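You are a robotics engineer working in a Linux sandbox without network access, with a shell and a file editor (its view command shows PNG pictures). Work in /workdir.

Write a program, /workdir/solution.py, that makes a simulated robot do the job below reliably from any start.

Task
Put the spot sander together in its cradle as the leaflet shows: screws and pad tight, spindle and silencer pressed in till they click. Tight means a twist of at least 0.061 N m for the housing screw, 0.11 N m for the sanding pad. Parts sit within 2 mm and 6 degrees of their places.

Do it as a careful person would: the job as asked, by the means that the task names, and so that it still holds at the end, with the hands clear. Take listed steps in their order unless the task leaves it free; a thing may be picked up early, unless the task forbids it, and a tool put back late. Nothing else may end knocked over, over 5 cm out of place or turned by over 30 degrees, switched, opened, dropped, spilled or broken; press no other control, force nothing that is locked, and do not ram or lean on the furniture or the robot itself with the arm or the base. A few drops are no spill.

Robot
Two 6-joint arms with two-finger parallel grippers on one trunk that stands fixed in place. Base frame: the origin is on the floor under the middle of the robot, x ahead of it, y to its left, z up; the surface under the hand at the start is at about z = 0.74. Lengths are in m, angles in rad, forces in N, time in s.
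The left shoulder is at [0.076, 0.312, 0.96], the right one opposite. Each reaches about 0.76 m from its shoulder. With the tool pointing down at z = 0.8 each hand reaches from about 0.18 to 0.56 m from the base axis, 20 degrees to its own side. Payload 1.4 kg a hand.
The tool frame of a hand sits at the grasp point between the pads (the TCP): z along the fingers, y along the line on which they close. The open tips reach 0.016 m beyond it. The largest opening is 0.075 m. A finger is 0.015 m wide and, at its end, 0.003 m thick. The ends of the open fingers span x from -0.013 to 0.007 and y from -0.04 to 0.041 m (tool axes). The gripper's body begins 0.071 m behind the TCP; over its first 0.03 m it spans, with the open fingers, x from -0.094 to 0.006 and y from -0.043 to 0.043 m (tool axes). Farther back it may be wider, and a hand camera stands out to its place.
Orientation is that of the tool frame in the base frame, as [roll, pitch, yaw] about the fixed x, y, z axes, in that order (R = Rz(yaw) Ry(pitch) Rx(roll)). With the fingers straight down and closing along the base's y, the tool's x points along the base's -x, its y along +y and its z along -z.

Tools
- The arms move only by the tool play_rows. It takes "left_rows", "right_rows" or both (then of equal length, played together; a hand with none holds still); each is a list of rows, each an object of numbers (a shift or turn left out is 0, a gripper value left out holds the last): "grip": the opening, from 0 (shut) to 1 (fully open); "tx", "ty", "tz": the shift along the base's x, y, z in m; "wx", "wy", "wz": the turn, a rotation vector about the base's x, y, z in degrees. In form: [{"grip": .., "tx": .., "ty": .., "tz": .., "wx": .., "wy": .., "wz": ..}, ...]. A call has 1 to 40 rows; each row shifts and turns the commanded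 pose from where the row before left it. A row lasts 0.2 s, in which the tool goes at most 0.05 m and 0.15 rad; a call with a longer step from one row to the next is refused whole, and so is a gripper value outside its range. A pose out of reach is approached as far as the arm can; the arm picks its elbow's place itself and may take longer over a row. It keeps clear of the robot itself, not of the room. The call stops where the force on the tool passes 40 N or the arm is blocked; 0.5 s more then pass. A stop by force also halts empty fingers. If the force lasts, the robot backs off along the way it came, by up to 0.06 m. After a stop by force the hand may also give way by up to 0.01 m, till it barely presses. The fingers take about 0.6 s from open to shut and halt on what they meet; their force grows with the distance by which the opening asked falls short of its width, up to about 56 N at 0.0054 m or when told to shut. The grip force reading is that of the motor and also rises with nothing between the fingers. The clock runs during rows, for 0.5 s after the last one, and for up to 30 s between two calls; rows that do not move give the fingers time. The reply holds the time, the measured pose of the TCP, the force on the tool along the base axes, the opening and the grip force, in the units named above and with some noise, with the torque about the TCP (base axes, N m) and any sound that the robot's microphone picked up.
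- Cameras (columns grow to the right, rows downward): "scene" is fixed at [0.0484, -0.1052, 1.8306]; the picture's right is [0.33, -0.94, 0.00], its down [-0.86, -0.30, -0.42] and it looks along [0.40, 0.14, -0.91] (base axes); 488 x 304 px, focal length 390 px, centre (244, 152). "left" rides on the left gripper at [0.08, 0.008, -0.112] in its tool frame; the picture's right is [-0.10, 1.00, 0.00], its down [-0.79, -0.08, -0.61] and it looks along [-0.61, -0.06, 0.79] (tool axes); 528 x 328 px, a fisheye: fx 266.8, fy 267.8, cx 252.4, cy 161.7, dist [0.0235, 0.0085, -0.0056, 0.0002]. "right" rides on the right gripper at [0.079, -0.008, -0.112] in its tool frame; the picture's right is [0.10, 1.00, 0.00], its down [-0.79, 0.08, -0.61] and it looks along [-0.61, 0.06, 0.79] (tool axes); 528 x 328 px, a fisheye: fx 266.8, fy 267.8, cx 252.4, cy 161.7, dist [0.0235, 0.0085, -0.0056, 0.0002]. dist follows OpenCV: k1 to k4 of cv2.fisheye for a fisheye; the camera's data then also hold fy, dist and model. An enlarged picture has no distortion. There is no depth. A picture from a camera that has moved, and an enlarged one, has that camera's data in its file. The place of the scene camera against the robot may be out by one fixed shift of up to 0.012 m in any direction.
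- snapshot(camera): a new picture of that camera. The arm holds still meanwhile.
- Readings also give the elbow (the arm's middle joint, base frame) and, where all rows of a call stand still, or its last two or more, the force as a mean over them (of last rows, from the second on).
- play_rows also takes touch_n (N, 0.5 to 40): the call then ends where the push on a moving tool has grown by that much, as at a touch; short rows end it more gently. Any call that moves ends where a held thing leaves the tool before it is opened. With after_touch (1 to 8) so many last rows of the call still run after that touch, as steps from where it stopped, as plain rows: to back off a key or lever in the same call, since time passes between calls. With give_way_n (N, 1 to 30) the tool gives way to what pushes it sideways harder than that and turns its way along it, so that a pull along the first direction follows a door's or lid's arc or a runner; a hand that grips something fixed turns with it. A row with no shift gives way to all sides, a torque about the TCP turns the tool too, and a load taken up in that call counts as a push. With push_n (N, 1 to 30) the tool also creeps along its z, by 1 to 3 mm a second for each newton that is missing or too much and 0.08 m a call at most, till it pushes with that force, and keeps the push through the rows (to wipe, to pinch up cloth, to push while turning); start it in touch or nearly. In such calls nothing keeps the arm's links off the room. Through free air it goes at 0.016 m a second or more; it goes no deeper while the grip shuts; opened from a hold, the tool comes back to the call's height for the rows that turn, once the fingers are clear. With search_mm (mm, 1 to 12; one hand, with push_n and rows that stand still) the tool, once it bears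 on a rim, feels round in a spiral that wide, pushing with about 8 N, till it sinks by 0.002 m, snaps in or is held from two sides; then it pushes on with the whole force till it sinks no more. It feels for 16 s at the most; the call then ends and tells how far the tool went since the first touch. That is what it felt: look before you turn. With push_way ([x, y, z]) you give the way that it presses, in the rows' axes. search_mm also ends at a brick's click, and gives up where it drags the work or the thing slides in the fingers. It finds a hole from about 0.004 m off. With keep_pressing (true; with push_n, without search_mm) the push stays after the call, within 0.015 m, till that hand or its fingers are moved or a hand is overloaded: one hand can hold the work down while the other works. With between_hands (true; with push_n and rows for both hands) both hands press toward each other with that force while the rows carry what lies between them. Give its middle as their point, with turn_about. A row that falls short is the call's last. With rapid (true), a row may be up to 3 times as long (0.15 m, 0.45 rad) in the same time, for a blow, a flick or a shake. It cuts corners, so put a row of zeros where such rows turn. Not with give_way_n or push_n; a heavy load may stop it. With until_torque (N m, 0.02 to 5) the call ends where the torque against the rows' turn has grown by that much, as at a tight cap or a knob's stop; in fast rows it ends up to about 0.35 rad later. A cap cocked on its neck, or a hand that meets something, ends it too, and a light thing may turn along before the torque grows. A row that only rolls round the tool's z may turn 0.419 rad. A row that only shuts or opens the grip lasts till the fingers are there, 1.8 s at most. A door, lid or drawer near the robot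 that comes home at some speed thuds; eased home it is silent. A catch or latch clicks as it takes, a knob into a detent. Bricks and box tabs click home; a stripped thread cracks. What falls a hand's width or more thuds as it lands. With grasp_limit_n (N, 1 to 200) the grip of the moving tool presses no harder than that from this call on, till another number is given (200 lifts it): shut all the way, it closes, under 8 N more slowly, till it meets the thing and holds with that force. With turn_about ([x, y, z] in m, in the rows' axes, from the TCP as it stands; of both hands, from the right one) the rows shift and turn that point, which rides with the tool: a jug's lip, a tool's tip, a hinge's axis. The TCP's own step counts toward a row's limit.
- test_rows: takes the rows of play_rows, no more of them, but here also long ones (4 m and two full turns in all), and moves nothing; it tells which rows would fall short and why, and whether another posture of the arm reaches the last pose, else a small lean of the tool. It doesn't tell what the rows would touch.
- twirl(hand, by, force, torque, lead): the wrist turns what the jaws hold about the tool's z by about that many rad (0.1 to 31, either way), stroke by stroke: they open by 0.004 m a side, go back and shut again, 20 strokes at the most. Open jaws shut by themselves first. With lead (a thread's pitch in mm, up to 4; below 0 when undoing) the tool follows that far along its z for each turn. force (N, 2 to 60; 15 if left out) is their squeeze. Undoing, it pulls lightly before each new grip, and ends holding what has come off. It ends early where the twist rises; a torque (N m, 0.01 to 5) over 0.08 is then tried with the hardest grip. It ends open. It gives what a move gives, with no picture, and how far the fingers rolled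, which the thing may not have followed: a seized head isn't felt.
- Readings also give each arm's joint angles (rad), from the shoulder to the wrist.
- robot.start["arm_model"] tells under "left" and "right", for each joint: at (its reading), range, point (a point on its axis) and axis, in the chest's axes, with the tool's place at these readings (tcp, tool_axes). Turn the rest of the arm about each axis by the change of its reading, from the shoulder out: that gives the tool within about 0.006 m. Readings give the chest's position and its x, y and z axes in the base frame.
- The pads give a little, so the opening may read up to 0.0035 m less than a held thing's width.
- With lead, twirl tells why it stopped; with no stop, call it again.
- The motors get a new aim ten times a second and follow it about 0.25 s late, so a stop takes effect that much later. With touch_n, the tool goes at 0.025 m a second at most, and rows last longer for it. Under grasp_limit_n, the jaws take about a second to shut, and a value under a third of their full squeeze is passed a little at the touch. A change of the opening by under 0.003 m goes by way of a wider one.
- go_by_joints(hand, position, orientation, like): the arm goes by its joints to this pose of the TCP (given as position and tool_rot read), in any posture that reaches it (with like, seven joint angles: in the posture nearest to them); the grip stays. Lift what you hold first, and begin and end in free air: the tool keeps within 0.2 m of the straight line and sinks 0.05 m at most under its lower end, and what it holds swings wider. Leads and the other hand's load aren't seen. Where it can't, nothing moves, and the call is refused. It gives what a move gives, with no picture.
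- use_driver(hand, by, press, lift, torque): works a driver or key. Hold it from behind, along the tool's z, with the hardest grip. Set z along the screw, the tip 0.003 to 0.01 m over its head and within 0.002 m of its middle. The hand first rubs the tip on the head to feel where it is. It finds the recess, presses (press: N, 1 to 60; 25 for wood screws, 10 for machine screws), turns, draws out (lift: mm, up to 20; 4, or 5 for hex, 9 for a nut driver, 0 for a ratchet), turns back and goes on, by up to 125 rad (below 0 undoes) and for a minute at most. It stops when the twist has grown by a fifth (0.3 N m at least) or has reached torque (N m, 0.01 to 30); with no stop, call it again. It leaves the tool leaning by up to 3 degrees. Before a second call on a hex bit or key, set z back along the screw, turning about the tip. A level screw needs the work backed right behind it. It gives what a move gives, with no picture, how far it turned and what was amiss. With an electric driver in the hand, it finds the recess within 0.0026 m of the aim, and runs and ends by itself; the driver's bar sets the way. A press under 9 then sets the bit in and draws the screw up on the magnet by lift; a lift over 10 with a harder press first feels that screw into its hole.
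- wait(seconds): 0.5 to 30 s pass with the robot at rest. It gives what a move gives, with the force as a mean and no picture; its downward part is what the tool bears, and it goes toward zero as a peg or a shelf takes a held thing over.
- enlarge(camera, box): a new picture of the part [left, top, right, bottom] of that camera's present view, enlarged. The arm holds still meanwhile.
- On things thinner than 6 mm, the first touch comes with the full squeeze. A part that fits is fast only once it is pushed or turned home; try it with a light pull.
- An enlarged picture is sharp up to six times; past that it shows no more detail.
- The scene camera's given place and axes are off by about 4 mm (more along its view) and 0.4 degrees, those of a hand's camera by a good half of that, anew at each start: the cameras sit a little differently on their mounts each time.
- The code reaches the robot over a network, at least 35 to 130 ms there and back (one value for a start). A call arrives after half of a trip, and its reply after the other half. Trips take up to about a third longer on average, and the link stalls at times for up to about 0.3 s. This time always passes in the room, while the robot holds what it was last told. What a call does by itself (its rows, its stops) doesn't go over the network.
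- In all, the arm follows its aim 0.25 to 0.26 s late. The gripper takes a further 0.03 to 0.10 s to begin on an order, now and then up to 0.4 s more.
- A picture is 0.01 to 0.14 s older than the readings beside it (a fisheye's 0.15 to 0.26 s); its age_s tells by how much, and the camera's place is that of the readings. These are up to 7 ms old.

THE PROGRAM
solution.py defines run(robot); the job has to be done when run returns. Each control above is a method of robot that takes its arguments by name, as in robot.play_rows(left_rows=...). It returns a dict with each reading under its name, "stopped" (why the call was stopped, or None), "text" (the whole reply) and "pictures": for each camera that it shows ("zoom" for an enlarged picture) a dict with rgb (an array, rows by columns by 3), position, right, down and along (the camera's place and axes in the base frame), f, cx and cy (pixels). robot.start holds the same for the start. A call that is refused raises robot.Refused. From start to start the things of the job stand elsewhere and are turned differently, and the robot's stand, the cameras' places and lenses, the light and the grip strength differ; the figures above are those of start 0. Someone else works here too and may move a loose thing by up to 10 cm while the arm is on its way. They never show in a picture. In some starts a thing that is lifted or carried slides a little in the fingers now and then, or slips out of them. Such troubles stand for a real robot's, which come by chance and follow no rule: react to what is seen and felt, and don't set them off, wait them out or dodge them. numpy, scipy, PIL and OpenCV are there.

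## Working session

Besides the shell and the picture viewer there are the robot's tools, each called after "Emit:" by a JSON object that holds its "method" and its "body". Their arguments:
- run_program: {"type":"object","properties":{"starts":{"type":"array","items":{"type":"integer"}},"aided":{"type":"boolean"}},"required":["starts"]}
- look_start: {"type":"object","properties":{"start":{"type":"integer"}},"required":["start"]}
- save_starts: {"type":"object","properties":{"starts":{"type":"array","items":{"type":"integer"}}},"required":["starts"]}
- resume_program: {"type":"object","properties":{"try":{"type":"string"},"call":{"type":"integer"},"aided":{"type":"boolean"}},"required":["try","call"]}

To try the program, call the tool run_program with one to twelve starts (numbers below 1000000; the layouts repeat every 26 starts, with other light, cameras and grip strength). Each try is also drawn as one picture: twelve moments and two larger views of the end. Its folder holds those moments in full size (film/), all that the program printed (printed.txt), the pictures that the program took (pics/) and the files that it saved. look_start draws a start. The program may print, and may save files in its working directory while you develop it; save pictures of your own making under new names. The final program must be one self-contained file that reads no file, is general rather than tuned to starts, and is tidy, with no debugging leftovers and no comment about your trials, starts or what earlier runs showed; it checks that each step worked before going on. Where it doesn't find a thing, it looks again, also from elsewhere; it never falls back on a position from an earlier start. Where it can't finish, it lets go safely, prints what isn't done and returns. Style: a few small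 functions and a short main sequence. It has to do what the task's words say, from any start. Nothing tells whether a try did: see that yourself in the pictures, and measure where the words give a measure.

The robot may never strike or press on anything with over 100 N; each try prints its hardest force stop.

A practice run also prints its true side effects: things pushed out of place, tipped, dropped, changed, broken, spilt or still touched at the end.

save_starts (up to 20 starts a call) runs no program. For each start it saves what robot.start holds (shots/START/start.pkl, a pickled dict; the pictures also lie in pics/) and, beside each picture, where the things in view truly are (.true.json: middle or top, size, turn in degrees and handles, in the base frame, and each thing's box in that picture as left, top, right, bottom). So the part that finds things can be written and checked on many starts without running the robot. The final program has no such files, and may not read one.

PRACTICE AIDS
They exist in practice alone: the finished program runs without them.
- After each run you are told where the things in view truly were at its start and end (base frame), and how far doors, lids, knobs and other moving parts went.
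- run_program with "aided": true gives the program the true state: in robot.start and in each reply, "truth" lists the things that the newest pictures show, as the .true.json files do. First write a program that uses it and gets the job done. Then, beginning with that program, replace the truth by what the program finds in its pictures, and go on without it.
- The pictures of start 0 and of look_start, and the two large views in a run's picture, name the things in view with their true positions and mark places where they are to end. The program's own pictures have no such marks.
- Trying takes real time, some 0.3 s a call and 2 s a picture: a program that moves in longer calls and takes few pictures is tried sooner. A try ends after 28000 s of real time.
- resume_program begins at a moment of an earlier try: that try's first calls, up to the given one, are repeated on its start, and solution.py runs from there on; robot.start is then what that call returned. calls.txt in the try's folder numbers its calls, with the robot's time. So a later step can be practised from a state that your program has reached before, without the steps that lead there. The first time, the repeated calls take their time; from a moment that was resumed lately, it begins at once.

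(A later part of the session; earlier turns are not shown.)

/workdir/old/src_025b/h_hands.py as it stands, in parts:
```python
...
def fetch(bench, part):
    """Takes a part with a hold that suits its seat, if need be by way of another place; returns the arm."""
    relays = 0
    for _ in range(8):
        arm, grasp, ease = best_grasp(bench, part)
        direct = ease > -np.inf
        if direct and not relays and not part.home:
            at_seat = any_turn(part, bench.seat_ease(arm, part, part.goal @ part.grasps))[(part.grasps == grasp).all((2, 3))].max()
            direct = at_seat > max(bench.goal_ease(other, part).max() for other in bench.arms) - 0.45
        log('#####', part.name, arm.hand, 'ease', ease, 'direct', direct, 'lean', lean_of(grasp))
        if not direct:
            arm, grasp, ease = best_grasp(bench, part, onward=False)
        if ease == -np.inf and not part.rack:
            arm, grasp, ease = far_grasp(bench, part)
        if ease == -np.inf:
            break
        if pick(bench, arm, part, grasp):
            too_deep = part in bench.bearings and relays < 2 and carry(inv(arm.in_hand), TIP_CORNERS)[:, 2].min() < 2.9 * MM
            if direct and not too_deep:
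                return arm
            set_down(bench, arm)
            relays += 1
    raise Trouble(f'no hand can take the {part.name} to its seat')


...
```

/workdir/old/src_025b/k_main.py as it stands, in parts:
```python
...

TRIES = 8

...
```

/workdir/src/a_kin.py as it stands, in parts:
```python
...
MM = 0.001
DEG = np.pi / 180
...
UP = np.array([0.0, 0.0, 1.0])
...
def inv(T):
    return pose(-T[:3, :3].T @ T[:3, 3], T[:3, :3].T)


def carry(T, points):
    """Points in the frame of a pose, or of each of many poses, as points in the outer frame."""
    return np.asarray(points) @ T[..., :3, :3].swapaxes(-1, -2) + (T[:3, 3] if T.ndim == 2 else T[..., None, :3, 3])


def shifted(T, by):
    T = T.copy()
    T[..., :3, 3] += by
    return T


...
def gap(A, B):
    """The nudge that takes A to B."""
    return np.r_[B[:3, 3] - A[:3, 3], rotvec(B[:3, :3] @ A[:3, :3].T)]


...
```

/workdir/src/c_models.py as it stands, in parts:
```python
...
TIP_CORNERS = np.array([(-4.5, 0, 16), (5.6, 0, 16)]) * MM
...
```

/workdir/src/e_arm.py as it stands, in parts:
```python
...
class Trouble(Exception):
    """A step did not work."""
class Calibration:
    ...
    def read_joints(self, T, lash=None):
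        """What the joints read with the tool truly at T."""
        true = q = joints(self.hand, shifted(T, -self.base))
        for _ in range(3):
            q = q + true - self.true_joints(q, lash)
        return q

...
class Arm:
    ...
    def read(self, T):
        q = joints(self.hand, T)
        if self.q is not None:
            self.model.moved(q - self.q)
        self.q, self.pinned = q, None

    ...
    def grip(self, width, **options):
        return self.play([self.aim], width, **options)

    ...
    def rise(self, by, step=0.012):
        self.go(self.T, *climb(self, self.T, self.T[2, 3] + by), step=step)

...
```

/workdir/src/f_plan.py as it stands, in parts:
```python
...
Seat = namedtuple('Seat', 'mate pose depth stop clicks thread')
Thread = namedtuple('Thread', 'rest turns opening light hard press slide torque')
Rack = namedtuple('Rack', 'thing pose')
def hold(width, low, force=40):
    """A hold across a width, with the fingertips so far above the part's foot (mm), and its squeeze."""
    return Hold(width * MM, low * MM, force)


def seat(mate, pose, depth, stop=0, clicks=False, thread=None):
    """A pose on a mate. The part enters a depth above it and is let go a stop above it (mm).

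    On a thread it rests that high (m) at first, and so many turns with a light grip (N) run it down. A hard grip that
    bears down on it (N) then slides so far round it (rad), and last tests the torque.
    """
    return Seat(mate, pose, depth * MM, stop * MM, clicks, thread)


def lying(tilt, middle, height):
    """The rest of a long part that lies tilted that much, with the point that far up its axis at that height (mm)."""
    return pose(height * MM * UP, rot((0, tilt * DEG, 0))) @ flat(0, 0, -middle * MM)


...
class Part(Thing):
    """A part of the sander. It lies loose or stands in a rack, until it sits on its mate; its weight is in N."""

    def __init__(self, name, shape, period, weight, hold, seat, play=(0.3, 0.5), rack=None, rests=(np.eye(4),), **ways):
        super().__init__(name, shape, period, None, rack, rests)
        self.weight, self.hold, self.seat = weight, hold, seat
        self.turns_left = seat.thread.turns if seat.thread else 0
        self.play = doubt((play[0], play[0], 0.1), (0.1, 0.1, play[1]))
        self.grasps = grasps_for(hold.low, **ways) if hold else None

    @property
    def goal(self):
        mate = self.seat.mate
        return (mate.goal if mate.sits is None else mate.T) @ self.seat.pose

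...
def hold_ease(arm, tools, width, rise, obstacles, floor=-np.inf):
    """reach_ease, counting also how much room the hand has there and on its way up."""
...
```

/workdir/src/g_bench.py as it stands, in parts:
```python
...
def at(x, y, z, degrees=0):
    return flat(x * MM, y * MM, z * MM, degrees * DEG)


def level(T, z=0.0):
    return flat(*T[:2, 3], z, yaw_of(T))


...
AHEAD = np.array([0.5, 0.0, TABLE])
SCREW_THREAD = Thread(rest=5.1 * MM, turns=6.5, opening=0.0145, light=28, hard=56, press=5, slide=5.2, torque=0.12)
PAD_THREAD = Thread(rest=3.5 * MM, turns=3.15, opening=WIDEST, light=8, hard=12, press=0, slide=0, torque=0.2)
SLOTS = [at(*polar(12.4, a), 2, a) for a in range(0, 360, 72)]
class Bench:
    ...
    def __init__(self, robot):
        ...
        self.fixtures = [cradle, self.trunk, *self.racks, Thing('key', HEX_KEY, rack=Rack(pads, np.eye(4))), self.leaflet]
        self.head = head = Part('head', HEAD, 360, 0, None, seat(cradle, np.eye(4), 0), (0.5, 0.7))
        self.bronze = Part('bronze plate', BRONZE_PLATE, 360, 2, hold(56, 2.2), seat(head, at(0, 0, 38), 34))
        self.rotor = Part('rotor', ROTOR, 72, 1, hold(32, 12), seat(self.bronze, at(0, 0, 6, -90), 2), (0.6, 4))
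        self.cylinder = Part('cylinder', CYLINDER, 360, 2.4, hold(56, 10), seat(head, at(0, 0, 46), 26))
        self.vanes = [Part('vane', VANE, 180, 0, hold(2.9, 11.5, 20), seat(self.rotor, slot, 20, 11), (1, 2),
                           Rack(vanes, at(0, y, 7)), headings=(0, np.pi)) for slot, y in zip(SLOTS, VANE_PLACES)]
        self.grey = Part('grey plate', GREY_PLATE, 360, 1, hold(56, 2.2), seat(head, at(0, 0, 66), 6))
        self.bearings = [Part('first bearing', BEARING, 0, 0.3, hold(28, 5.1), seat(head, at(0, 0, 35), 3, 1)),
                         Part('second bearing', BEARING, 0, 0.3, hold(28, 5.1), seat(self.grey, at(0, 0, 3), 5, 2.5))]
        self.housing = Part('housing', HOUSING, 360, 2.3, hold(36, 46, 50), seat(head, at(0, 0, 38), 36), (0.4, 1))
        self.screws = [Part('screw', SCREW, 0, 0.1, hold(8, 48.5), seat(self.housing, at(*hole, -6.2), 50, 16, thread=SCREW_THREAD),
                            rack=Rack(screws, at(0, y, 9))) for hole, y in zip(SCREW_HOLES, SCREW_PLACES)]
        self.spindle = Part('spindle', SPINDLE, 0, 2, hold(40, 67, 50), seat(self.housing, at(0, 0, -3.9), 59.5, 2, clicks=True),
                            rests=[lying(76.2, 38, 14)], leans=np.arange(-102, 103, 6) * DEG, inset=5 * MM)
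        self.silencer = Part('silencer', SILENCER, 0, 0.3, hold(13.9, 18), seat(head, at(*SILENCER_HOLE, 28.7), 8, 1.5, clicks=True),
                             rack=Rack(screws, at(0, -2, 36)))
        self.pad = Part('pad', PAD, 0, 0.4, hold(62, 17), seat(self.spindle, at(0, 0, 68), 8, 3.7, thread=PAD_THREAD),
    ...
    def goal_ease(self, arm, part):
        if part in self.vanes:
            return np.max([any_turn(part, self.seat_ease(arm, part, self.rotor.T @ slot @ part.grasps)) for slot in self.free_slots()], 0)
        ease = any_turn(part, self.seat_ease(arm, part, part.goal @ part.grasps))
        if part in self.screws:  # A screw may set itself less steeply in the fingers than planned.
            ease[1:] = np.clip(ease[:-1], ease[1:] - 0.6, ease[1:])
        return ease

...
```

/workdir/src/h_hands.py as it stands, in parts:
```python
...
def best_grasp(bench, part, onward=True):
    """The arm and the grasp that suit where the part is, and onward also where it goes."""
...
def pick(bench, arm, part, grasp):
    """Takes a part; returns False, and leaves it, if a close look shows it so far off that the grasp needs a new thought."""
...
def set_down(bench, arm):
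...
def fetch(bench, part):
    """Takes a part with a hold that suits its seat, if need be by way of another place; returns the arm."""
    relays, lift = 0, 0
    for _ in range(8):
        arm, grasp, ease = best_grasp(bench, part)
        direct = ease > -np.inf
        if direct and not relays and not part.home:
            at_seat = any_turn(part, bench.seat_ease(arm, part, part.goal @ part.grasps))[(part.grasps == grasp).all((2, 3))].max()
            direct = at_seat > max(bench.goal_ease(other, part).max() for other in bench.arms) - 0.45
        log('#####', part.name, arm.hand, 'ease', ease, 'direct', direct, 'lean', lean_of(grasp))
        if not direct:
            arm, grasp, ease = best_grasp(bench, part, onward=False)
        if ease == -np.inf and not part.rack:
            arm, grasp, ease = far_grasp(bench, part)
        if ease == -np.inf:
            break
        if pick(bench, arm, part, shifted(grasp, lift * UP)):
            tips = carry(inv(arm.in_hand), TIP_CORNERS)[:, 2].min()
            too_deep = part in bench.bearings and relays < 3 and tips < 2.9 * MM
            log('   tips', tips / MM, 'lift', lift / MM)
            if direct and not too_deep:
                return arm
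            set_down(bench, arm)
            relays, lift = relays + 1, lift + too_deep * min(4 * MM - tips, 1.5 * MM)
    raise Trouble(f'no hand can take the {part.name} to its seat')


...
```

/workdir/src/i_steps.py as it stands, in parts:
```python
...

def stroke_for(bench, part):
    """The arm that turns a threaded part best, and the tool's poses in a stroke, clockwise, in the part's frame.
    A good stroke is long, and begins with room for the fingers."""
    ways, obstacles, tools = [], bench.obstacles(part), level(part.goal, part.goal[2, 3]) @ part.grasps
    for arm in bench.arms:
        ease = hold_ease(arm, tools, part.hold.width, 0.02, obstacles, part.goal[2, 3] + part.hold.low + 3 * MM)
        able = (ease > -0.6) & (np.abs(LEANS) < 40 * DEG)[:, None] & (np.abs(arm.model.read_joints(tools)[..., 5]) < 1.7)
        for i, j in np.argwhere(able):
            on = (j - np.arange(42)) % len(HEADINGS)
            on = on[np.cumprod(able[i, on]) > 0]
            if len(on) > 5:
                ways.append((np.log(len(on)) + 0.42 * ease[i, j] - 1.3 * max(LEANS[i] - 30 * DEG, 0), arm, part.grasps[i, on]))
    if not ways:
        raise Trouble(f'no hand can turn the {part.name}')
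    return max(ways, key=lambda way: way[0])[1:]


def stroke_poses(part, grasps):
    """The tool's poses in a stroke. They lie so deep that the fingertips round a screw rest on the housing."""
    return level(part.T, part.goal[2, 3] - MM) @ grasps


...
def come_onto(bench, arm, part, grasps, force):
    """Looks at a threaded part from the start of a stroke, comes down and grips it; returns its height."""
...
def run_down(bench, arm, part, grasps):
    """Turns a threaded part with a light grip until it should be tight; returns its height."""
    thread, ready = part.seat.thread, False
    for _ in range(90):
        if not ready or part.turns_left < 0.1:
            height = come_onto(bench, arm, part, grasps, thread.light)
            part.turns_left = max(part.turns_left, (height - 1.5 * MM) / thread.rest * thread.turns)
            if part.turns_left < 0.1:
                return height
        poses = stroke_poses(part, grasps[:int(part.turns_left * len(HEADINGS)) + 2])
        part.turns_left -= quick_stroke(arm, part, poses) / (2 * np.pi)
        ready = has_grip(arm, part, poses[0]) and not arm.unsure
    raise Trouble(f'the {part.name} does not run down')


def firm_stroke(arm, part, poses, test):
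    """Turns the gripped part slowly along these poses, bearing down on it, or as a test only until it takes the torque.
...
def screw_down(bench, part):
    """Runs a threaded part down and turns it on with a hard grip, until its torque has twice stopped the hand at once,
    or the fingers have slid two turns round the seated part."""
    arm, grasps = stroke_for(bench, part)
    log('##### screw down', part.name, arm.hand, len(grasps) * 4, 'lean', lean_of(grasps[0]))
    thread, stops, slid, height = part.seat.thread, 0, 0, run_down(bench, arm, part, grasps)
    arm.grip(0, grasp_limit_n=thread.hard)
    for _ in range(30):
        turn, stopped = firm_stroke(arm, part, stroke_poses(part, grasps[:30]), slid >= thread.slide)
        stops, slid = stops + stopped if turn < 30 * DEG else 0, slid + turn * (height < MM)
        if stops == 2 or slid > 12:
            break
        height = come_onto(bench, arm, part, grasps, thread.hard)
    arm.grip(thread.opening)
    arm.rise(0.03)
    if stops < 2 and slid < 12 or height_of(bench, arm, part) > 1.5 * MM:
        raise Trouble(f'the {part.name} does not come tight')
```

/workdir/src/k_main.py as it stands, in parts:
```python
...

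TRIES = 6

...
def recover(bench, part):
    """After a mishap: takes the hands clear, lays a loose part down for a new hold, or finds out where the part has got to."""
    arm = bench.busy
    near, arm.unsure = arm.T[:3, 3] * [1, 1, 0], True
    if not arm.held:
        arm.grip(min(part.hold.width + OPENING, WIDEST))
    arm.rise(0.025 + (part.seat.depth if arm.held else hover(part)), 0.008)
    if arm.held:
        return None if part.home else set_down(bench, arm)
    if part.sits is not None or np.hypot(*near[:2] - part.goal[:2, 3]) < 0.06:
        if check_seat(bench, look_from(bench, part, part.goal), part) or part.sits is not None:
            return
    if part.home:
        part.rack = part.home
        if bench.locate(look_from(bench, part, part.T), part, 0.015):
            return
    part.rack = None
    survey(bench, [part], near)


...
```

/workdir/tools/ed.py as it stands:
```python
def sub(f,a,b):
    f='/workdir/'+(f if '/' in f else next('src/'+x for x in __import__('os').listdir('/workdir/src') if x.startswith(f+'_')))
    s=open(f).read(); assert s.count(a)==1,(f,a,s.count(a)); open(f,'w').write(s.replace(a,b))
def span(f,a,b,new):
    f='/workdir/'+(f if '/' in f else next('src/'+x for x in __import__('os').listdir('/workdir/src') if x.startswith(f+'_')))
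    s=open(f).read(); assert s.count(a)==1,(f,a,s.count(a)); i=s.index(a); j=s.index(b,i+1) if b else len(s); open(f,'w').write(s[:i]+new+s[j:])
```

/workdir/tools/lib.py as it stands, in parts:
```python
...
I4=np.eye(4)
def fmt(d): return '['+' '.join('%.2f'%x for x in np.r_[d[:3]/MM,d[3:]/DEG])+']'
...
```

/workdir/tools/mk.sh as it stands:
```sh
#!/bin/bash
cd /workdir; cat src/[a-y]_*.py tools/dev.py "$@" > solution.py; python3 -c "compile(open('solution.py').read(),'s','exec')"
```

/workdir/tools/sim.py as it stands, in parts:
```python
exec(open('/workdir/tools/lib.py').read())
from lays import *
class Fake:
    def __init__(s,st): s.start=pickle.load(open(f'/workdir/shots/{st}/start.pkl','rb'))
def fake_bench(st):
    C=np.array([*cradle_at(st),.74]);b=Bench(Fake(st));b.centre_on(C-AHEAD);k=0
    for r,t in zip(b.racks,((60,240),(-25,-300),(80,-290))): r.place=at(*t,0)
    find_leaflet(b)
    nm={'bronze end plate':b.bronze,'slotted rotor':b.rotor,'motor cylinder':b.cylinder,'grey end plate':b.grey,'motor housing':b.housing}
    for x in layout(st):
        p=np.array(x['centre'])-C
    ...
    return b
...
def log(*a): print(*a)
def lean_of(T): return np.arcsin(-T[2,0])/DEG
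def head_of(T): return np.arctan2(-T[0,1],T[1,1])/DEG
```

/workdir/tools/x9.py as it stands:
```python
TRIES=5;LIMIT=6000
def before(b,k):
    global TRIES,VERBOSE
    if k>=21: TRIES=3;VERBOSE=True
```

```bash
cd /workdir && for f in runs/02[45]_start*/log.txt; do awk -v F=$(basename $(dirname $f)) '/=====/{on=($0~/bearing/); if(on) printf "\n%s %s:",F,$6} on&&/ held /{printf " h%s",$0~/\[/?$(NF-3):""} on&&/ tips /{printf " t%.1f",$3} on&&/TROUBLE/{printf " [%s %s %s]",$(NF-3),$(NF-2),$(NF-1)} on&&/in hand err/{printf " e%s",$(NF)}' $f; done | awk 'NF>2' | head -60; grep -n "tips\|too_deep" old/src_029/h_hands.py
```

```text
024_start0 first: e-0.8] h0.7
024_start0 second: e-0.1] h0.2
024_start1 first: e-0.1] h-1.0
024_start1 second: e0.1] h0.7
024_start11 first: e-0.4] h-1.6
024_start11 second: e-1.3] h-0.5 [does not go] e-0.6] h-0.5
024_start13 first: e-0.6] h0.3
024_start13 second: e-0.9] h1.7
024_start16 first: e0.1] h-1.7
024_start16 second: e-0.2] h-2.0
024_start17 first: e-0.6] h-1.5
024_start17 second: e0.0] h-1.9 [does not go] e1.6] h-3.5 [does not go] e-0.1] h0.4
024_start18 first: e-1.2] h-1.3 [does not go] e-1.2] h0.3
024_start18 second: e-0.7] h1.5
024_start3 first: e-1.1] h0.1
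024_start3 second: [missed the second] e0.0] h0.9
024_start5 first: e-0.0] h0.6
024_start5 second: e-0.8] h0.3
024_start6 first: e-1.2] h-0.9
024_start6 second: e-2.1] h-1.3 [does not go] e-1.5] h0.8
024_start7 first: e-0.9] h-0.4
024_start7 second: e-0.5] h1.6 e-1.3] h0.5
025_start10 first: e-1.6] h-0.4 e-0.9] h0.1
025_start10 second: e-0.6] h0.3
025_start12 first: e-1.6] h0.5 e-0.6] h-0.1
025_start12 second: e-2.4] h0.1 e-0.4] h-0.3
025_start14 first: e-1.4] h-0.5
025_start14 second: e-0.7] h1.2
025_start15 first: e-1.3] h-0.3
025_start15 second: e-0.3] h1.3
025_start16 first: [not where it] e-0.7] h-0.9
025_start16 second: e-0.4] h-1.6 e0.3] h-1.8
025_start17 first: e0.4] h-1.0
025_start17 second: e0.1] h0.2
025_start19 first: e-0.1] h-1.1
025_start2 first: e-0.7] h-0.6
025_start2 second: e-1.0] h-1.4 e-1.3] h-2.0 e-1.0] h-2.6 [does not go] e-0.9] h-1.6 e-0.5] h-2.2 e-0.9] h-1.7 [does not go] e-1.7] h-2.1 e-1.4] h-1.6 e-2.3] h-1.7 [does not go] e-0.2] h-0.9
025_start4 first: e-1.1] h-0.1 e-0.9] h0.6
025_start4 second: e-1.2] h-0.5 e-2.0] h-0.3 e-1.0] h-0.4
025_start7 first: e-1.3] h-0.1
025_start7 second: e-0.3] h1.3 e-0.2] h0.3
025_start8 first: e-1.8] h0.1
025_start8 second: e-0.2] h-0.5
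025_start9 first: e-1.9] h [out of the] e-0.2] h-0.2
025_start9 second: e-0.5] h-0.3
173:            tips = carry(inv(arm.in_hand), TIP_CORNERS)[:, 2].min()
174:            too_deep = part in bench.bearings and relays < 3 and tips < 2.9 * MM
175:            log('   tips', tips / MM, 'lift', lift / MM)
176:            if direct and not too_deep:
179:            relays, lift = relays + 1, lift + too_deep * min(4 * MM - tips, 1.5 * MM)
```

```bash
cd /workdir && grep -H "slipped out" runs/0{19,20,21,22,23,24,25,26,28,29}_*/printed.txt | sed 's/runs.//; s/.printed.txt//' ; echo; grep -h "left the tool" runs/0{20,21,22,23,24,25,28}_*/log.txt | cut -c1-200 | head -20; echo; grep -H "Setback" runs/029_*/printed.txt | sed 's/runs.//; s/.printed.txt//'; sed -n 1,153p src/j_survey.py | head -160
```

```text
029_start48:Setback: the pad slipped out of the fingers.
029_start54:Setback: the first bearing slipped out of the fingers.
029_start54:Setback: the first bearing slipped out of the fingers.
029_start54:Setback: the first bearing slipped out of the fingers.
029_start67:Setback: the grey plate slipped out of the fingers.
029_start73:Setback: the housing slipped out of the fingers.

235   ! stopped in row 9 (right hand): the held thing left the tool; the commanded pose is now the measured one
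244   ! stopped in row 10 (right hand): the held thing left the tool; the commanded pose is now the measured one
252   ! stopped in row 11 (right hand): the held thing left the tool; the commanded pose is now the measured one
229   ! stopped in row 27 (right hand): the held thing left the tool; the commanded pose is now the measured one
238   ! stopped in row 4 (right hand): the held thing left the tool; the commanded pose is now the measured one
226   ! stopped in row 10 (right hand): the held thing left the tool; the commanded pose is now the measured one
24   ! stopped in row 3 (left hand): the held thing left the tool; the commanded pose is now the measured one
26   ! stopped in row 1 (left hand): the held thing left the tool; the commanded pose is now the measured one
143   ! stopped in row 8 (right hand): the held thing left the tool; the commanded pose is now the measured one
136   ! stopped in row 8 (right hand): the held thing left the tool; the commanded pose is now the measured one
96   ! stopped in row 8 (left hand): the held thing left the tool; the commanded pose is now the measured one
139   ! stopped in row 29 (right hand): the held thing left the tool; the commanded pose is now the measured one
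315   ! stopped in row 11 (right hand): the held thing left the tool; the commanded pose is now the measured one
347   ! stopped in row 26 (left hand): the held thing left the tool; the commanded pose is now the measured one
347    stroke 56 0.12 [-0.4 -0.8 0.9 -0.3 -0.1 0.6] w 0.0 turned 96 off [5.21 2.16 4.93] stopped in row 26 (left hand): the held thing left the tool;
352   ! stopped in row 23 (left hand): the held thing left the tool; the commanded pose is now the measured one
352    stroke 56 0.12 [0.0 -1.1 0.8 0.1 -0.0 -0.1] w 0.0 turned 80 off [6.86 1.94 2.91] stopped in row 23 (left hand): the held thing left the tool;
379   ! stopped in row 19 (left hand): the held thing left the tool; the commanded pose is now the measured one
379    stroke 56 0.12 [0.1 -1.2 0.8 -0.2 0.0 0.2] w 0.0 turned 64 off [1.57 0.67 6.83] stopped in row 19 (left hand): the held thing left the tool;
384   ! stopped in row 20 (left hand): the held thing left the tool; the commanded pose is now the measured one

029_start48:Setback: the bronze plate is not where it was.
029_start48:Setback: the pad slipped out of the fingers.
029_start49:Setback: the fingers missed the second bearing.
029_start49:Setback: the housing is not where it was.
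029_start50:Setback: the cylinder is not where it was.
029_start51:Setback: the fingers missed the first bearing.
029_start53:Setback: the fingers missed the second bearing.
029_start54:Setback: the first bearing slipped out of the fingers.
029_start54:Setback: the fingers missed the first bearing.
029_start54:Setback: the first bearing slipped out of the fingers.
029_start54:Setback: the first bearing slipped out of the fingers.
029_start55:Setback: the fingers missed the bronze plate.
029_start55:Setback: the grey plate does not go in.
029_start58:Setback: the rotor is not where it was.
029_start67:Setback: the grey plate slipped out of the fingers.
029_start73:Setback: the cylinder is not where it was.
029_start73:Setback: the housing slipped out of the fingers.
029_start73:Setback: the screw does not show in its seat.
029_start73:Setback: the fingers miss the screw.
029_start73:Setback: the screw does not stand in its thread.
029_start73:Setback: the screw does not stand in its thread.
029_start73:Setback: the screw does not stand in its thread.
029_start73:Setback: the fingers miss the screw.
029_start73:Setback: the screw does not stand in its thread.


# ---------------------------------------------------------------- finding things on the table

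CELL = 0.1
CELLS = np.array([(x, y, 0) for x in np.arange(0.28, 0.85, CELL) for y in np.arange(-0.65, 0.66, CELL)])
LOOKOUTS = [(x, y * side, distance, lean) for y in (0.27, 0.08, 0.46) for side in (1, -1)
            for x, distance, lean in ((0.38, 0.36, -5), (0.63, 0.44, 16))]


def from_above(views, middle, size=1200, pixel=0.6 * MM):
    """Views from one place of a camera, joined into one that looks straight down on the table round the middle."""
    eye = views[0].T[:3, 3]
    T = pose(eye, np.diag([1.0, -1.0, -1.0]))
    cx, cy = (eye - middle)[:2] * [1, -1] / pixel + size / 2
    lens = np.array([[eye[2] / pixel, 0, cx - 0.5], [0, eye[2] / pixel, cy - 0.5], [0, 0, 1]])
    rgb = np.full((size, size, 3), np.median(views[0].rgb, (0, 1)), np.uint8)
    for view in views:
        own = np.array([[view.f, 0, view.centre[0]], [0, view.f, view.centre[1]], [0, 0, 1]])
        cv2.warpPerspective(view.rgb, own @ view.T[:3, :3].T @ T[:3, :3] @ np.linalg.inv(lens), (size, size), rgb,
                            cv2.INTER_LINEAR | cv2.WARP_INVERSE_MAP, cv2.BORDER_TRANSPARENT)
    joined = View(dict(rgb=rgb, f=lens[0, 0], cx=cx, cy=cy), T)
    joined.blockers = views[0].blockers
    return joined


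def overview(bench, lookout, calibrated=True):
    """A hand's view of the table from one of the lookouts, and the cells of the table that it shows."""
    x, y, distance, lean = lookout
    arm = bench.arms[y < 0]
    middle = np.array([x, y, TABLE]) + arm.model.base
    bench.park(bench.other(arm))
    bench.travel(arm, bench.viewpoint(arm, middle, distance, 0, lean * DEG), 0)
    if calibrated:
        with suppress(Trouble):
            bench.sight(arm, radius=0.11, reach=0.015)
    width, height = arm.optics['size']
    views = [arm.enlarge(np.array([arm.optics['cx'] + k * 0.25 * width, 0]), 0.28 * height) for k in (-1, 1, 0)]
    cells = CELLS + TABLE * UP + arm.model.base
    shown = np.any([view.inside(view.pixels(cells), -60) for view in views], 0) & (np.abs(cells - middle).max(1) < 0.36)
    return from_above(views, middle), cells[shown]


def spot(view, group, rests, period, cells, slack=1, count=4):
    """The best few fits of a group that lies, in one of its rests, somewhere in these cells.
    A disc is not looked for edge-on, since any straight edge would then do."""
    shape, eye, guesses, blockers = group[0][0], view.T[:3, 3], [], view.blockers
    view.blockers = []
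    for rest in rests:
        middle = carry(rest, shape.middle)
        middle[2] = max(middle[2], 0.8 * carry(rest, shape.high * UP)[2])
        for turn in np.arange(0, 360, 12) * DEG if rest[2, 2] < 0.99 else (0,):
            for cell in cells:
                T, p = flat(*cell[:2], 0, turn) @ shifted(rest, -middle * [1, 1, 0]), np.array([*cell[:2], middle[2]])
                if len(group) > 1 or shape.high[2] > shape.high[0] or unit(eye - p) @ T[:3, 2] > 0.45:
                    score, shift = best_shifts(view, group, T, 0.55 * CELL * view.f / carry(inv(view.T), p)[2])[0]
                    ray = view.rays(view.pixels(p) + shift)
                    moved = eye + ray * (p[2] - eye[2]) / ray[2]
                    guesses.append((score, moved, shifted(T, moved - p)))
    view.blockers, fits, taken = blockers, [], []
    for _, p, T in sorted(guesses, key=lambda guess: -guess[0]):
        if len(fits) < count and sum(np.linalg.norm(p - other) < 0.02 for other in taken) < 1 + (T[2, 2] < 0.99) + (slack > 4):
            found = search(view, group, T, doubt((10, 10, 3 * slack), (slack, slack, 8)), 0.006, period, 0.6)
            view.blockers, shown = [], found.count
            shown /= max(len(view.edges(group, found.T, -1e9)), 1)
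            view.blockers = blockers
            fits.append((found.match * min(shown + 0.3, 1), found.T if slack > 4 else resting(found.T, T)))
            taken.append(p)
    return fits


def find_cradle(bench):
    """Puts the bench frame on the cradle, as the scene camera shows it or else a hand's."""
    def scene():
        picture = bench.robot.start['pictures']['scene']
        view = View(picture)
        half = min(0.3 * view.f / np.linalg.norm(AHEAD - view.T[:3, 3]), view.size.min() / 2)
        middle = np.clip(view.pixels(AHEAD), half, view.size - half)
        view = View(bench.robot.enlarge(camera='scene', box=np.r_[middle - half, middle + half].tolist())['pictures']['zoom'])
        view.T = shifted(view.T, -AHEAD)
        cells = CELLS + TABLE * UP - AHEAD
        return view, cells[view.inside(view.pixels(cells), 0)]
    group = [(thing.shape, thing.T) for thing in bench.sander()]
    for lookout in (None, *LOOKOUTS[4:8]):
        view, cells = overview(bench, lookout, False) if lookout else scene()
        match, T = max(spot(view, group, [np.eye(4)], 0, cells, 4 if lookout else 1, 24), key=lambda found: found[0], default=(0, None))
        log('cradle', match, fp(T))
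        if match > (0.45 if lookout else 0.66):
            return bench.centre_on(T[:3, 3])
    raise Trouble('the cradle is not to be seen')


def find_leaflet(bench):
    """Places the leaflet, a white A3 sheet that leans back behind the cradle, where the scene picture shows its rim best."""
    view = View(bench.robot.start['pictures']['scene'])
    view.T = shifted(view.T, bench.arms[0].model.base)
    white = view.tone.min(2)

    def rim(inset):
        corners = np.array([(1, 1), (1, -1), (-1, -1), (-1, 1)]) * (np.array([0.1485, 0.21]) - inset) + [0.1485, 0]
        up, across = np.vstack(np.linspace(corners, np.roll(corners, 1, 0), 16, endpoint=False)).T
        return np.c_[up * np.sin(30 * DEG), across, up * np.cos(30 * DEG)]
    best = np.array([0.2, 0, 0])
    for reach, steps in (((0.15, 0.3, 0.42), (25, 49, 17)), ((0.012, 0.012, 0.05), (9, 9, 9))):
        places = best + np.stack(np.meshgrid(*map(np.linspace, np.negative(reach), reach, steps)), -1).reshape(-1, 3)
        poses = np.array([flat(x, y, 0, yaw) for x, y, yaw in places])
        inner, outer = (view.pixels(carry(poses, rim(inset))) for inset in (0.007, -0.007))
        step = np.clip(view.sample(white, inner) - view.sample(white, outer), -0.4, 0.4) * view.inside(outer, 0)
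        best = places[step.mean(1).argmax()]
    bench.leaflet.place = flat(*best[:2], 0, best[2])
    log('leaflet', step.mean(1).max(), fp(bench.leaflet.T))


def is_free(bench, thing, T):
    """Whether a thing could lie at T without reaching into another. The spindle may lie across a plate."""
    middle, plates = thing.shape.middle, [bench.bronze, bench.grey]
    crossed = plates if thing is bench.spindle else [bench.spindle] * (thing in plates)
    core = [(*(middle[:2] + polar(0.5 * thing.shape.high[0], a)), z, 0) for a in range(0, 360, 60) for z in (middle[2], 3 * MM)]
    return clearance(T[None], np.array(core), bench.obstacles(thing, *crossed))[0] > 0


def askew(part):
    """The ways in which a fallen part may lie on other things, or lean on them."""
    radius, middle = part.shape.high[0] / MM, part.shape.middle[2] / MM
    return [shifted(rest, height * UP) for rest in part.rests for height in (0.015, 0.042, 0.07)] + [
        lying(tilt, middle, radius * np.sin(tilt * DEG) + middle * np.cos(tilt * DEG) + 3) for tilt in range(15, 91, 15)]


def survey(bench, things, near=None):
    """Finds these racks and loose parts, from one lookout after another, the nearest to a given point first."""
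    lookouts, sightings = LOOKOUTS, []
    if near is not None:
        lookouts = sorted(lookouts, key=lambda lookout: np.hypot(*(near - bench.arms[0].model.base)[:2] - lookout[:2]))
    for thing in things:
        thing.place = None
    for k, lookout in enumerate(lookouts):
        view, cells = overview(bench, lookout)
        view.blockers = view.blockers + [(shape, T, 1.5 * MM) for shape, T in bench.obstacles()]
        for thing in {thing.shape: thing for thing in things if thing.place is None}.values():
            group = thing.group + [(part.shape, part.rack.pose) for part in bench.standing_in(thing)[1:]]
            sightings += [(match, thing.shape, T) for match, T in spot(view, group, thing.rests, thing.period, cells)]
            if near is not None and max(sighting[0] for sighting in [(0,), *sightings]) < 0.7:
                found = spot(view, group, askew(thing), thing.period, cells, 8, 10)
                sightings += [(match - 0.04, thing.shape, T) for match, T in found if match > 0.6]
        for match, shape, T in sorted(sightings, key=lambda sighting: -sighting[0]):
            thing = next((thing for thing in things if thing.shape is shape and thing.place is None), None)
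            if thing and match > (0.62 if k < 3 else 0.5 if k < len(lookouts) - 1 else 0.42) and is_free(bench, thing, T):
                thing.place = T
                log('   found', k, thing.name, match, fp(T))
        missing = [thing.name for thing in things if thing.place is None]
        if not missing:
            return
    raise Trouble('not to be seen: ' + ', '.join(missing))
```

```bash
cd /workdir && python3 - <<'E'
exec(open('/workdir/tools/ed.py').read())
sub('f',"'rest turns opening light hard press slide torque'","'rest turns opening light hard press stroke slide torque'")
sub('f','''    bears down on it (N) then slides so far round it (rad), and last tests the torque.''','''    bears down on it (N) then slides so far round it (rad) in strokes of so many headings, and last tests the torque.''')
sub('f','''        self.weight, self.hold, self.seat = weight, hold, seat
''','''        self.weight, self.hold, self.seat, self.lift = weight, hold, seat, 0
''')
sub('f','''until it sits on its mate; its weight is in N."""''','''until it sits on its mate; its weight is in N.
    Its lift is how much higher than planned the hand has to aim to grip it well."""''')
sub('g','light=28, hard=56, press=5, slide=5.2','light=28, hard=200, press=5, stroke=15, slide=5.2')
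sub('g','light=8, hard=12, press=0, slide=0','light=8, hard=12, press=0, stroke=30, slide=0')
sub('g',"hold(28, 5.1), seat(head","hold(28, 4.8), seat(head")
sub('g',"hold(28, 5.1), seat(self.grey","hold(28, 5), seat(self.grey")
sub('h','relays, lift = 0, 0','relays = 0')
span('h','        if pick(bench, arm, part, shifted(grasp, lift * UP)):',"    raise Trouble(f'no hand can take the",'''        if pick(bench, arm, part, shifted(grasp, part.lift * UP)):
            tips = carry(inv(arm.in_hand), TIP_CORNERS)[:, 2].min()
            ill_held = part in bench.bearings and relays < 3 and not 2.9 * MM < tips < 6.5 * MM
            log('   tips', tips / MM, 'lift', part.lift / MM)
            if direct and not ill_held:
                return arm
            set_down(bench, arm)
            relays += 1
            part.lift += ill_held * np.clip(4.3 * MM - tips, -1.5 * MM, 1.5 * MM)
''')
sub('k','''    if not arm.held:
        arm.grip(min''','''    if part in bench.bearings and arm.width < part.hold.width / 2:
        part.lift = max(part.lift - 1.3 * MM, -2.6 * MM)
    if not arm.held:
        arm.grip(min''')
sub('k','TRIES = 6','TRIES = 8')
sub('i','def stroke_for(bench, part):','def stroke_for(bench, part, arms, longest):')
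sub('i','''    for arm in bench.arms:
        ease = hold_ease(arm, tools''','''    for arm in arms:
        ease = hold_ease(arm, tools''')
sub('i','np.arange(42)','np.arange(longest)')
sub('i','''until it should be tight; returns its height."""''','''until it should be tight."""''')
sub('i','''            if part.turns_left < 0.1:
                return height''','''            if part.turns_left < 0.1:
                return''')
span('i','    arm, grasps = stroke_for(bench, part)','    arm.grip(thread.opening)\n    arm.rise(0.03)','''    thread, stops, slid = part.seat.thread, 0, 0
    arm, grasps = stroke_for(bench, part, bench.arms, 42)
    log('##### screw down', part.name, arm.hand, len(grasps) * 4, 'lean', lean_of(grasps[0]), head_of(grasps[0]))
    run_down(bench, arm, part, grasps)
    arm, grasps = stroke_for(bench, part, [arm], thread.stroke)
    log('##### firm', len(grasps) * 4, 'lean', lean_of(grasps[0]), head_of(grasps[0]))
    for _ in range(30):
        height = come_onto(bench, arm, part, grasps, thread.hard)
        turn, stopped = firm_stroke(arm, part, stroke_poses(part, grasps), slid >= thread.slide)
        stops, slid = stops + stopped if turn < 30 * DEG else 0, slid + turn * (height < MM)
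        if stops == 2 or slid > 12:
            break
''')
E
sed -n '/^def stroke_for/,/^def stroke_poses/p;/^def screw_down/,$p' src/i_steps.py; cat > tools/an33.py <<'E'
exec(open('/workdir/tools/sim.py').read())
for st in (0,5,7,19,21,22):
    b=fake_bench(st)
    for p in b.parts[1:-3]: p.sits,p.rack=p.seat.pose,None
    for s in b.screws+[b.pad]:
        if s is b.pad:
            for p in b.parts[1:]: p.sits,p.rack=p.seat.pose,None
        arm,g=stroke_for(b,s,b.arms,42);_,h=stroke_for(b,s,[arm],s.seat.thread.stroke)
        q=lambda g:arm.model.read_joints(level(s.goal,s.goal[2,3])@g)[[0,-1],5].round(2)
        print(st,fmt(gap(I4,s.goal))[:14],arm.hand,len(g)*4,'lean %.0f head %.0f'%(lean_of(g[0]),head_of(g[0])),q(g),'||',len(h)*4,'lean %.0f head %.0f'%(lean_of(h[0]),head_of(h[0])),q(h))
E
cat tools/lib.py; python3 tools/an33.py
```

```text
def stroke_for(bench, part, arms, longest):
    """The arm that turns a threaded part best, and the tool's poses in a stroke, clockwise, in the part's frame.
    A good stroke is long, and begins with room for the fingers."""
    ways, obstacles, tools = [], bench.obstacles(part), level(part.goal, part.goal[2, 3]) @ part.grasps
    for arm in arms:
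        ease = hold_ease(arm, tools, part.hold.width, 0.02, obstacles, part.goal[2, 3] + part.hold.low + 3 * MM)
        able = (ease > -0.6) & (np.abs(LEANS) < 40 * DEG)[:, None] & (np.abs(arm.model.read_joints(tools)[..., 5]) < 1.7)
        for i, j in np.argwhere(able):
            on = (j - np.arange(longest)) % len(HEADINGS)
            on = on[np.cumprod(able[i, on]) > 0]
            if len(on) > 5:
                ways.append((np.log(len(on)) + 0.42 * ease[i, j] - 1.3 * max(LEANS[i] - 30 * DEG, 0), arm, part.grasps[i, on]))
    if not ways:
        raise Trouble(f'no hand can turn the {part.name}')
    return max(ways, key=lambda way: way[0])[1:]


def stroke_poses(part, grasps):
def screw_down(bench, part):
    """Runs a threaded part down and turns it on with a hard grip, until its torque has twice stopped the hand at once,
    or the fingers have slid two turns round the seated part."""
    thread, stops, slid = part.seat.thread, 0, 0
    arm, grasps = stroke_for(bench, part, bench.arms, 42)
    log('##### screw down', part.name, arm.hand, len(grasps) * 4, 'lean', lean_of(grasps[0]), head_of(grasps[0]))
    run_down(bench, arm, part, grasps)
    arm, grasps = stroke_for(bench, part, [arm], thread.stroke)
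    log('##### firm', len(grasps) * 4, 'lean', lean_of(grasps[0]), head_of(grasps[0]))
    for _ in range(30):
        height = come_onto(bench, arm, part, grasps, thread.hard)
        turn, stopped = firm_stroke(arm, part, stroke_poses(part, grasps), slid >= thread.slide)
        stops, slid = stops + stopped if turn < 30 * DEG else 0, slid + turn * (height < MM)
        if stops == 2 or slid > 12:
            break
    arm.grip(thread.opening)
    arm.rise(0.03)
    if stops < 2 and slid < 12 or height_of(bench, arm, part) > 1.5 * MM:
        raise Trouble(f'the {part.name} does not come tight')
import sys,pickle,glob,time,json
sys.path[:0]=['/workdir/tools']
from mont import mont
for f in sorted(glob.glob('/workdir/src/[a-y]_*.py')): exec(compile(open(f).read(),f,'exec'))
np.set_printoptions(precision=2,suppress=True,linewidth=200)
def draw(view,items,scale=1):
    im=cv2.resize(view.rgb,None,fx=scale,fy=scale,interpolation=cv2.INTER_CUBIC)
    for group,T in items:
        s=view.edges(group,T)
        if len(s)<1: continue
        uv,n,sg=view.project(s,T);o,c=view.nearest_edges(uv,n,sg,2)
        for p,oo in zip((uv+.5)*scale-.5,o):
            cv2.circle(im,(int(p[0]*16),int(p[1]*16)),14,(0,255,0) if abs(oo)<1 else (255,0,255),-1,cv2.LINE_AA,4)
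    return im
def readpose(r,h): return pose(r[h+'_position'],Rotation.from_euler('xyz',r[h+'_tool_rot']).as_matrix())
I4=np.eye(4)
def fmt(d): return '['+' '.join('%.2f'%x for x in np.r_[d[:3]/MM,d[3:]/DEG])+']'
def bundle(make,par,items,iters=6,reach=(6,4,3,3,2,2),free=None):
    """items: list of [view,T]; make(par)->group; refine par and T's"""
    names=[k for k in par if free is None or k in free]
    for it in range(iters):
        g=make(par);gs=[make({**par,k:par[k]+1e-3}) for k in names]
        H=np.eye(len(names))*.05;b=np.zeros(len(names))
        for item in items:
            v,T=item
            T=item[1]=fit([v],g,T,doubt(20,10),(reach[it],2,2)).T
            def allpts(g):
                out=[]
                for sh,at in g:
                    P,D,dk=sh.outline(carry(inv(T@at),v.T[:3,3]));out.append(np.stack([carry(at,P),D@at[:3,:3].T,dk@at[:3,:3].T],1))
                return np.vstack(out)
            S=allpts(g);X=carry(T,S[:,0])
            ok=v.inside(v.pixels(X),4)&~v.blocked(X,[(s,T@a,-.12*MM) for s,a in g]+v.blockers)
            uv,n,sg=v.project(S[ok],T);o,c=v.nearest_edges(uv,n,sg,reach[it])
            cols=[]
            for g2 in gs:
                S2=allpts(g2)
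                cols.append(((v.pixels(carry(T,S2[ok,0]))-uv)*n).sum(1)/1e-3 if len(S2)==len(S) else np.zeros(ok.sum()))
            Jp=np.array(cols).T
            Jt=np.array([((v.pixels(carry(nudged(T,e*1e-6),S[ok,0]))-uv)*n).sum(1)/1e-6 for e in np.eye(6)]).T
            w=c/(1+(o/(.6*reach[it]))**2)**2
            A=Jt.T@(Jt*w[:,None])+np.eye(6);B=Jt.T@(Jp*w[:,None]);Ai=np.linalg.inv(A)
            H+=Jp.T@(Jp*w[:,None])-B.T@Ai@B;b+=Jp.T@(w*o)-B.T@Ai@Jt.T@(w*o)
        d=np.linalg.solve(H,b)
        par={**par,**{k:par[k]+x for k,x in zip(names,d)}}
    sd=np.sqrt(np.diag(np.linalg.inv(H)))
    print(' '.join(f'{k}={par[k]:.2f}({s:.2f})' for k,s in zip(names,sd)))
    return par
leaflet 0.39621922 [169.00 -50.00 0.00 0.00 0.00 -0.86]
0 [0.00 32.80 31 left 116 lean 30 head 4 [-0.58  1.45] || 60 lean 30 head -8 [-0.37  0.59]
0 [-28.41 -16.40 right 164 lean 30 head 112 [-1.42  1.54] || 60 lean 30 head 32 [0.05 1.06]
0 [28.41 -16.40  left 52 lean 30 head -8 [-0.41  0.39] || 52 lean 30 head -8 [-0.41  0.39]
0 [0.00 0.00 102 left 124 lean 30 head 24 [-1.01  1.14] || 120 lean 30 head 20 [-0.93  1.14]
leaflet 0.35650313 [178.00 -25.00 0.00 0.00 0.00 0.00]
5 [0.00 32.80 31 left 120 lean 30 head 4 [-0.49  1.63] || 48 lean 6 head 72 [-1.64 -0.88]
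5 [-28.41 -16.40 left 120 lean 30 head 44 [-1.39  0.71] || 60 lean 30 head 28 [-1.07 -0.06]
5 [28.41 -16.40  left 80 lean 24 head 8 [-0.62  0.69] || 60 lean 24 head -12 [-0.27  0.69]
5 [0.00 0.00 102 left 148 lean 24 head 40 [-1.22  1.37] || 120 lean 18 head 20 [-0.83  1.19]
leaflet 0.38376743 [194.00 -34.50 0.00 0.00 0.00 3.72]
7 [0.00 32.80 31 left 100 lean 6 head 80 [-1.68 -0.05] || 60 lean 6 head 80 [-1.68 -0.72]
7 [-28.41 -16.40 left 120 lean 30 head 44 [-1.29  0.81] || 60 lean 30 head 28 [-0.97  0.03]
7 [28.41 -16.40  left 80 lean 18 head -0 [-0.4   0.91] || 60 lean 18 head -20 [-0.06  0.91]
7 [0.00 0.00 102 left 168 lean 12 head 44 [-1.15  1.68] || 120 lean 12 head -4 [-0.32  1.68]
leaflet 0.2999153 [203.00 25.00 0.00 0.00 0.00 9.74]
19 [0.00 32.80 31 right 128 lean 0 head 108 [-1.34  0.67] || 60 lean 12 head 88 [-1.06 -0.11]
19 [-28.41 -16.40 right 168 lean 30 head 108 [-1.65  1.46] || 60 lean 30 head 28 [-0.12  0.89]
19 [28.41 -16.40  right 152 lean 6 head 68 [-0.82  1.66] || 60 lean 12 head -20 [0.65 1.64]
19 [0.00 0.00 102 right 168 lean 12 head 88 [-1.13  1.69] || 120 lean 12 head 40 [-0.31  1.69]
leaflet 0.33442414 [190.50 103.00 0.00 0.00 0.00 6.02]
21 [0.00 32.80 31 left 100 lean 36 head 4 [-0.72  0.94] || 60 lean 30 head -8 [-0.52  0.43]
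21 [-28.41 -16.40 right 168 lean 30 head 112 [-1.64  1.43] || 60 lean 30 head 28 [-0.06  0.94]
21 [28.41 -16.40  right 76 lean 18 head 16 [0.1  1.38] || 60 lean 18 head -0 [0.38 1.38]
21 [0.00 0.00 102 right 160 lean 18 head 96 [-1.25  1.5 ] || 120 lean 12 head 56 [-0.52  1.47]
leaflet 0.3484376 [181.00 0.00 0.00 0.00 0.00 0.72]
22 [0.00 32.80 31 left 104 lean 30 head 4 [-0.66  1.11] || 60 lean 30 head -8 [-0.45  0.5 ]
22 [-28.41 -16.40 right 168 lean 30 head 112 [-1.53  1.53] || 60 lean 30 head 32 [-0.03  0.97]
22 [28.41 -16.40  right 48 lean 24 head 8 [0.32 1.12] || 48 lean 24 head 8 [0.32 1.12]
22 [0.00 0.00 102 right 140 lean 30 head 96 [-1.2   1.28] || 120 lean 24 head 80 [-0.88  1.18]
```

```bash
cd /workdir && grep -n "^SILENCER\|^SCREW_RACK\|^VANE =" -A1 src/c_models.py; cat > tools/an34.py <<'E'
exec(open('/workdir/tools/sim.py').read())
for st in (0,):
    b=fake_bench(st)
    for p in b.parts[1:-2]: p.sits,p.rack=p.seat.pose,None
    s=b.silencer;s.rack=None
    print('goal',[ (a.hand,b.goal_ease(a,s).max(1).round(1)) for a in b.arms])
    for xy in ((-60,-330),(10,-250)):
        o=[]
        for yaw in range(0,360,30):
            s.place=at(*xy,0,yaw)@lying(90,15,7)
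            o.append('%.1f/%.1f'%(best_grasp(b,s)[2],best_grasp(b,s,False)[2]))
        print(xy,o)
E
python3 tools/an34.py; tools/mk.sh tools/x9.py; (time timeout 500 python3 tools/fake.py 0) 2>&1 | tail -30
```

```text
8:SILENCER_HOLE = (0, -66.05)
9-VANE_PLACES, SCREW_PLACES = (-68, -34, 0, 34, 68), (100, 68, 36)
--
88:VANE = vane_shape()
89-SCREW = Shape(0.8).disc(2.4, 0, 50.2, rims=()).ring(2.35, 0.1).ring(2.35, 0.11).disc(4, 50.2, 55)
--
93:SILENCER = Shape(1).disc(5, 0, 9.1, rims=(0,)).disc(8.05, 9.1, 13.1).disc(7, 13.1, 28, rims=(1,))
94-PAD = Shape(2).disc(4, 0, 14.5, rims=()).disc(31, 14.5, 26.9)
leaflet 0.39621922 [169.00 -50.00 0.00 0.00 0.00 -0.86]
goal [('left', array([ 0. , -0.1, -0.2, -inf, -inf, -inf, -inf, -inf, -inf, -0.1,  0.5,  0.4,  0.2,  0. , -0.1])), ('right', array([ 0.2,  0.3,  0.5,  0.6,  0.6,  0.7,  0.8,  1. ,  0.9,  0.8,  0.6,  0.4,  0.2,  0.1, -0.1]))]
(-60, -330) ['-inf/-inf', '-inf/-inf', '-inf/-inf', '-inf/-inf', '-inf/-inf', '-inf/-inf', '-inf/-inf', '-inf/-inf', '-inf/-inf', '-inf/-inf', '-inf/-inf', '-inf/-inf']
(10, -250) ['-inf/-inf', '-inf/-inf', '-inf/-inf', '-inf/-inf', '-inf/-inf', '-inf/-inf', '-inf/-inf', '-inf/-inf', '-inf/-inf', '-inf/-inf', '-inf/-inf', '-inf/-inf']
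##### second bearing right ease 0.95 direct True lean 24.0
##### housing left ease -inf direct False lean -30.0
   better place [(np.float64(1.0146571198423877), np.int64(122))] [-170.00 -320.00 0.00 0.00 0.00 72.00]
   [world] on table housing [-177.40 -320.12 0.00 0.00 0.00 72.24]
##### housing right ease 0.85 direct True lean 24.0
##### screw right ease 0.57 direct True lean 36.0
TROUBLE the screw does not show in the fingers
Setback: the screw does not show in the fingers.
TROUBLE the screw does not show in the fingers
Setback: the screw does not show in the fingers.
TROUBLE the screw does not show in the fingers
Setback: the screw does not show in the fingers.
TROUBLE the screw does not show in the fingers
Setback: the screw does not show in the fingers.
TROUBLE the screw does not show in the fingers
Setback: the screw does not show in the fingers.
TROUBLE the screw does not show in the fingers
Setback: the screw does not show in the fingers.
TROUBLE the screw does not show in the fingers
Setback: the screw does not show in the fingers.
TROUBLE the screw does not show in the fingers
Setback: the screw does not show in the fingers.
STOPPED 13 fitting the screw the screw does not show in the fingers
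   better place [(np.float64(0.8977967254301965), np.int64(1))] [-170.00 0.00 0.00 0.00 0.00 48.00]
   [world] on table screw [-169.94 -1.12 0.00 0.00 0.00 31.91]
sim 516 off: ['screw', 'screw', 'screw', 'spindle', 'silencer', 'pad']

real	0m27.109s
user	0m28.766s
sys	0m0.181s
```

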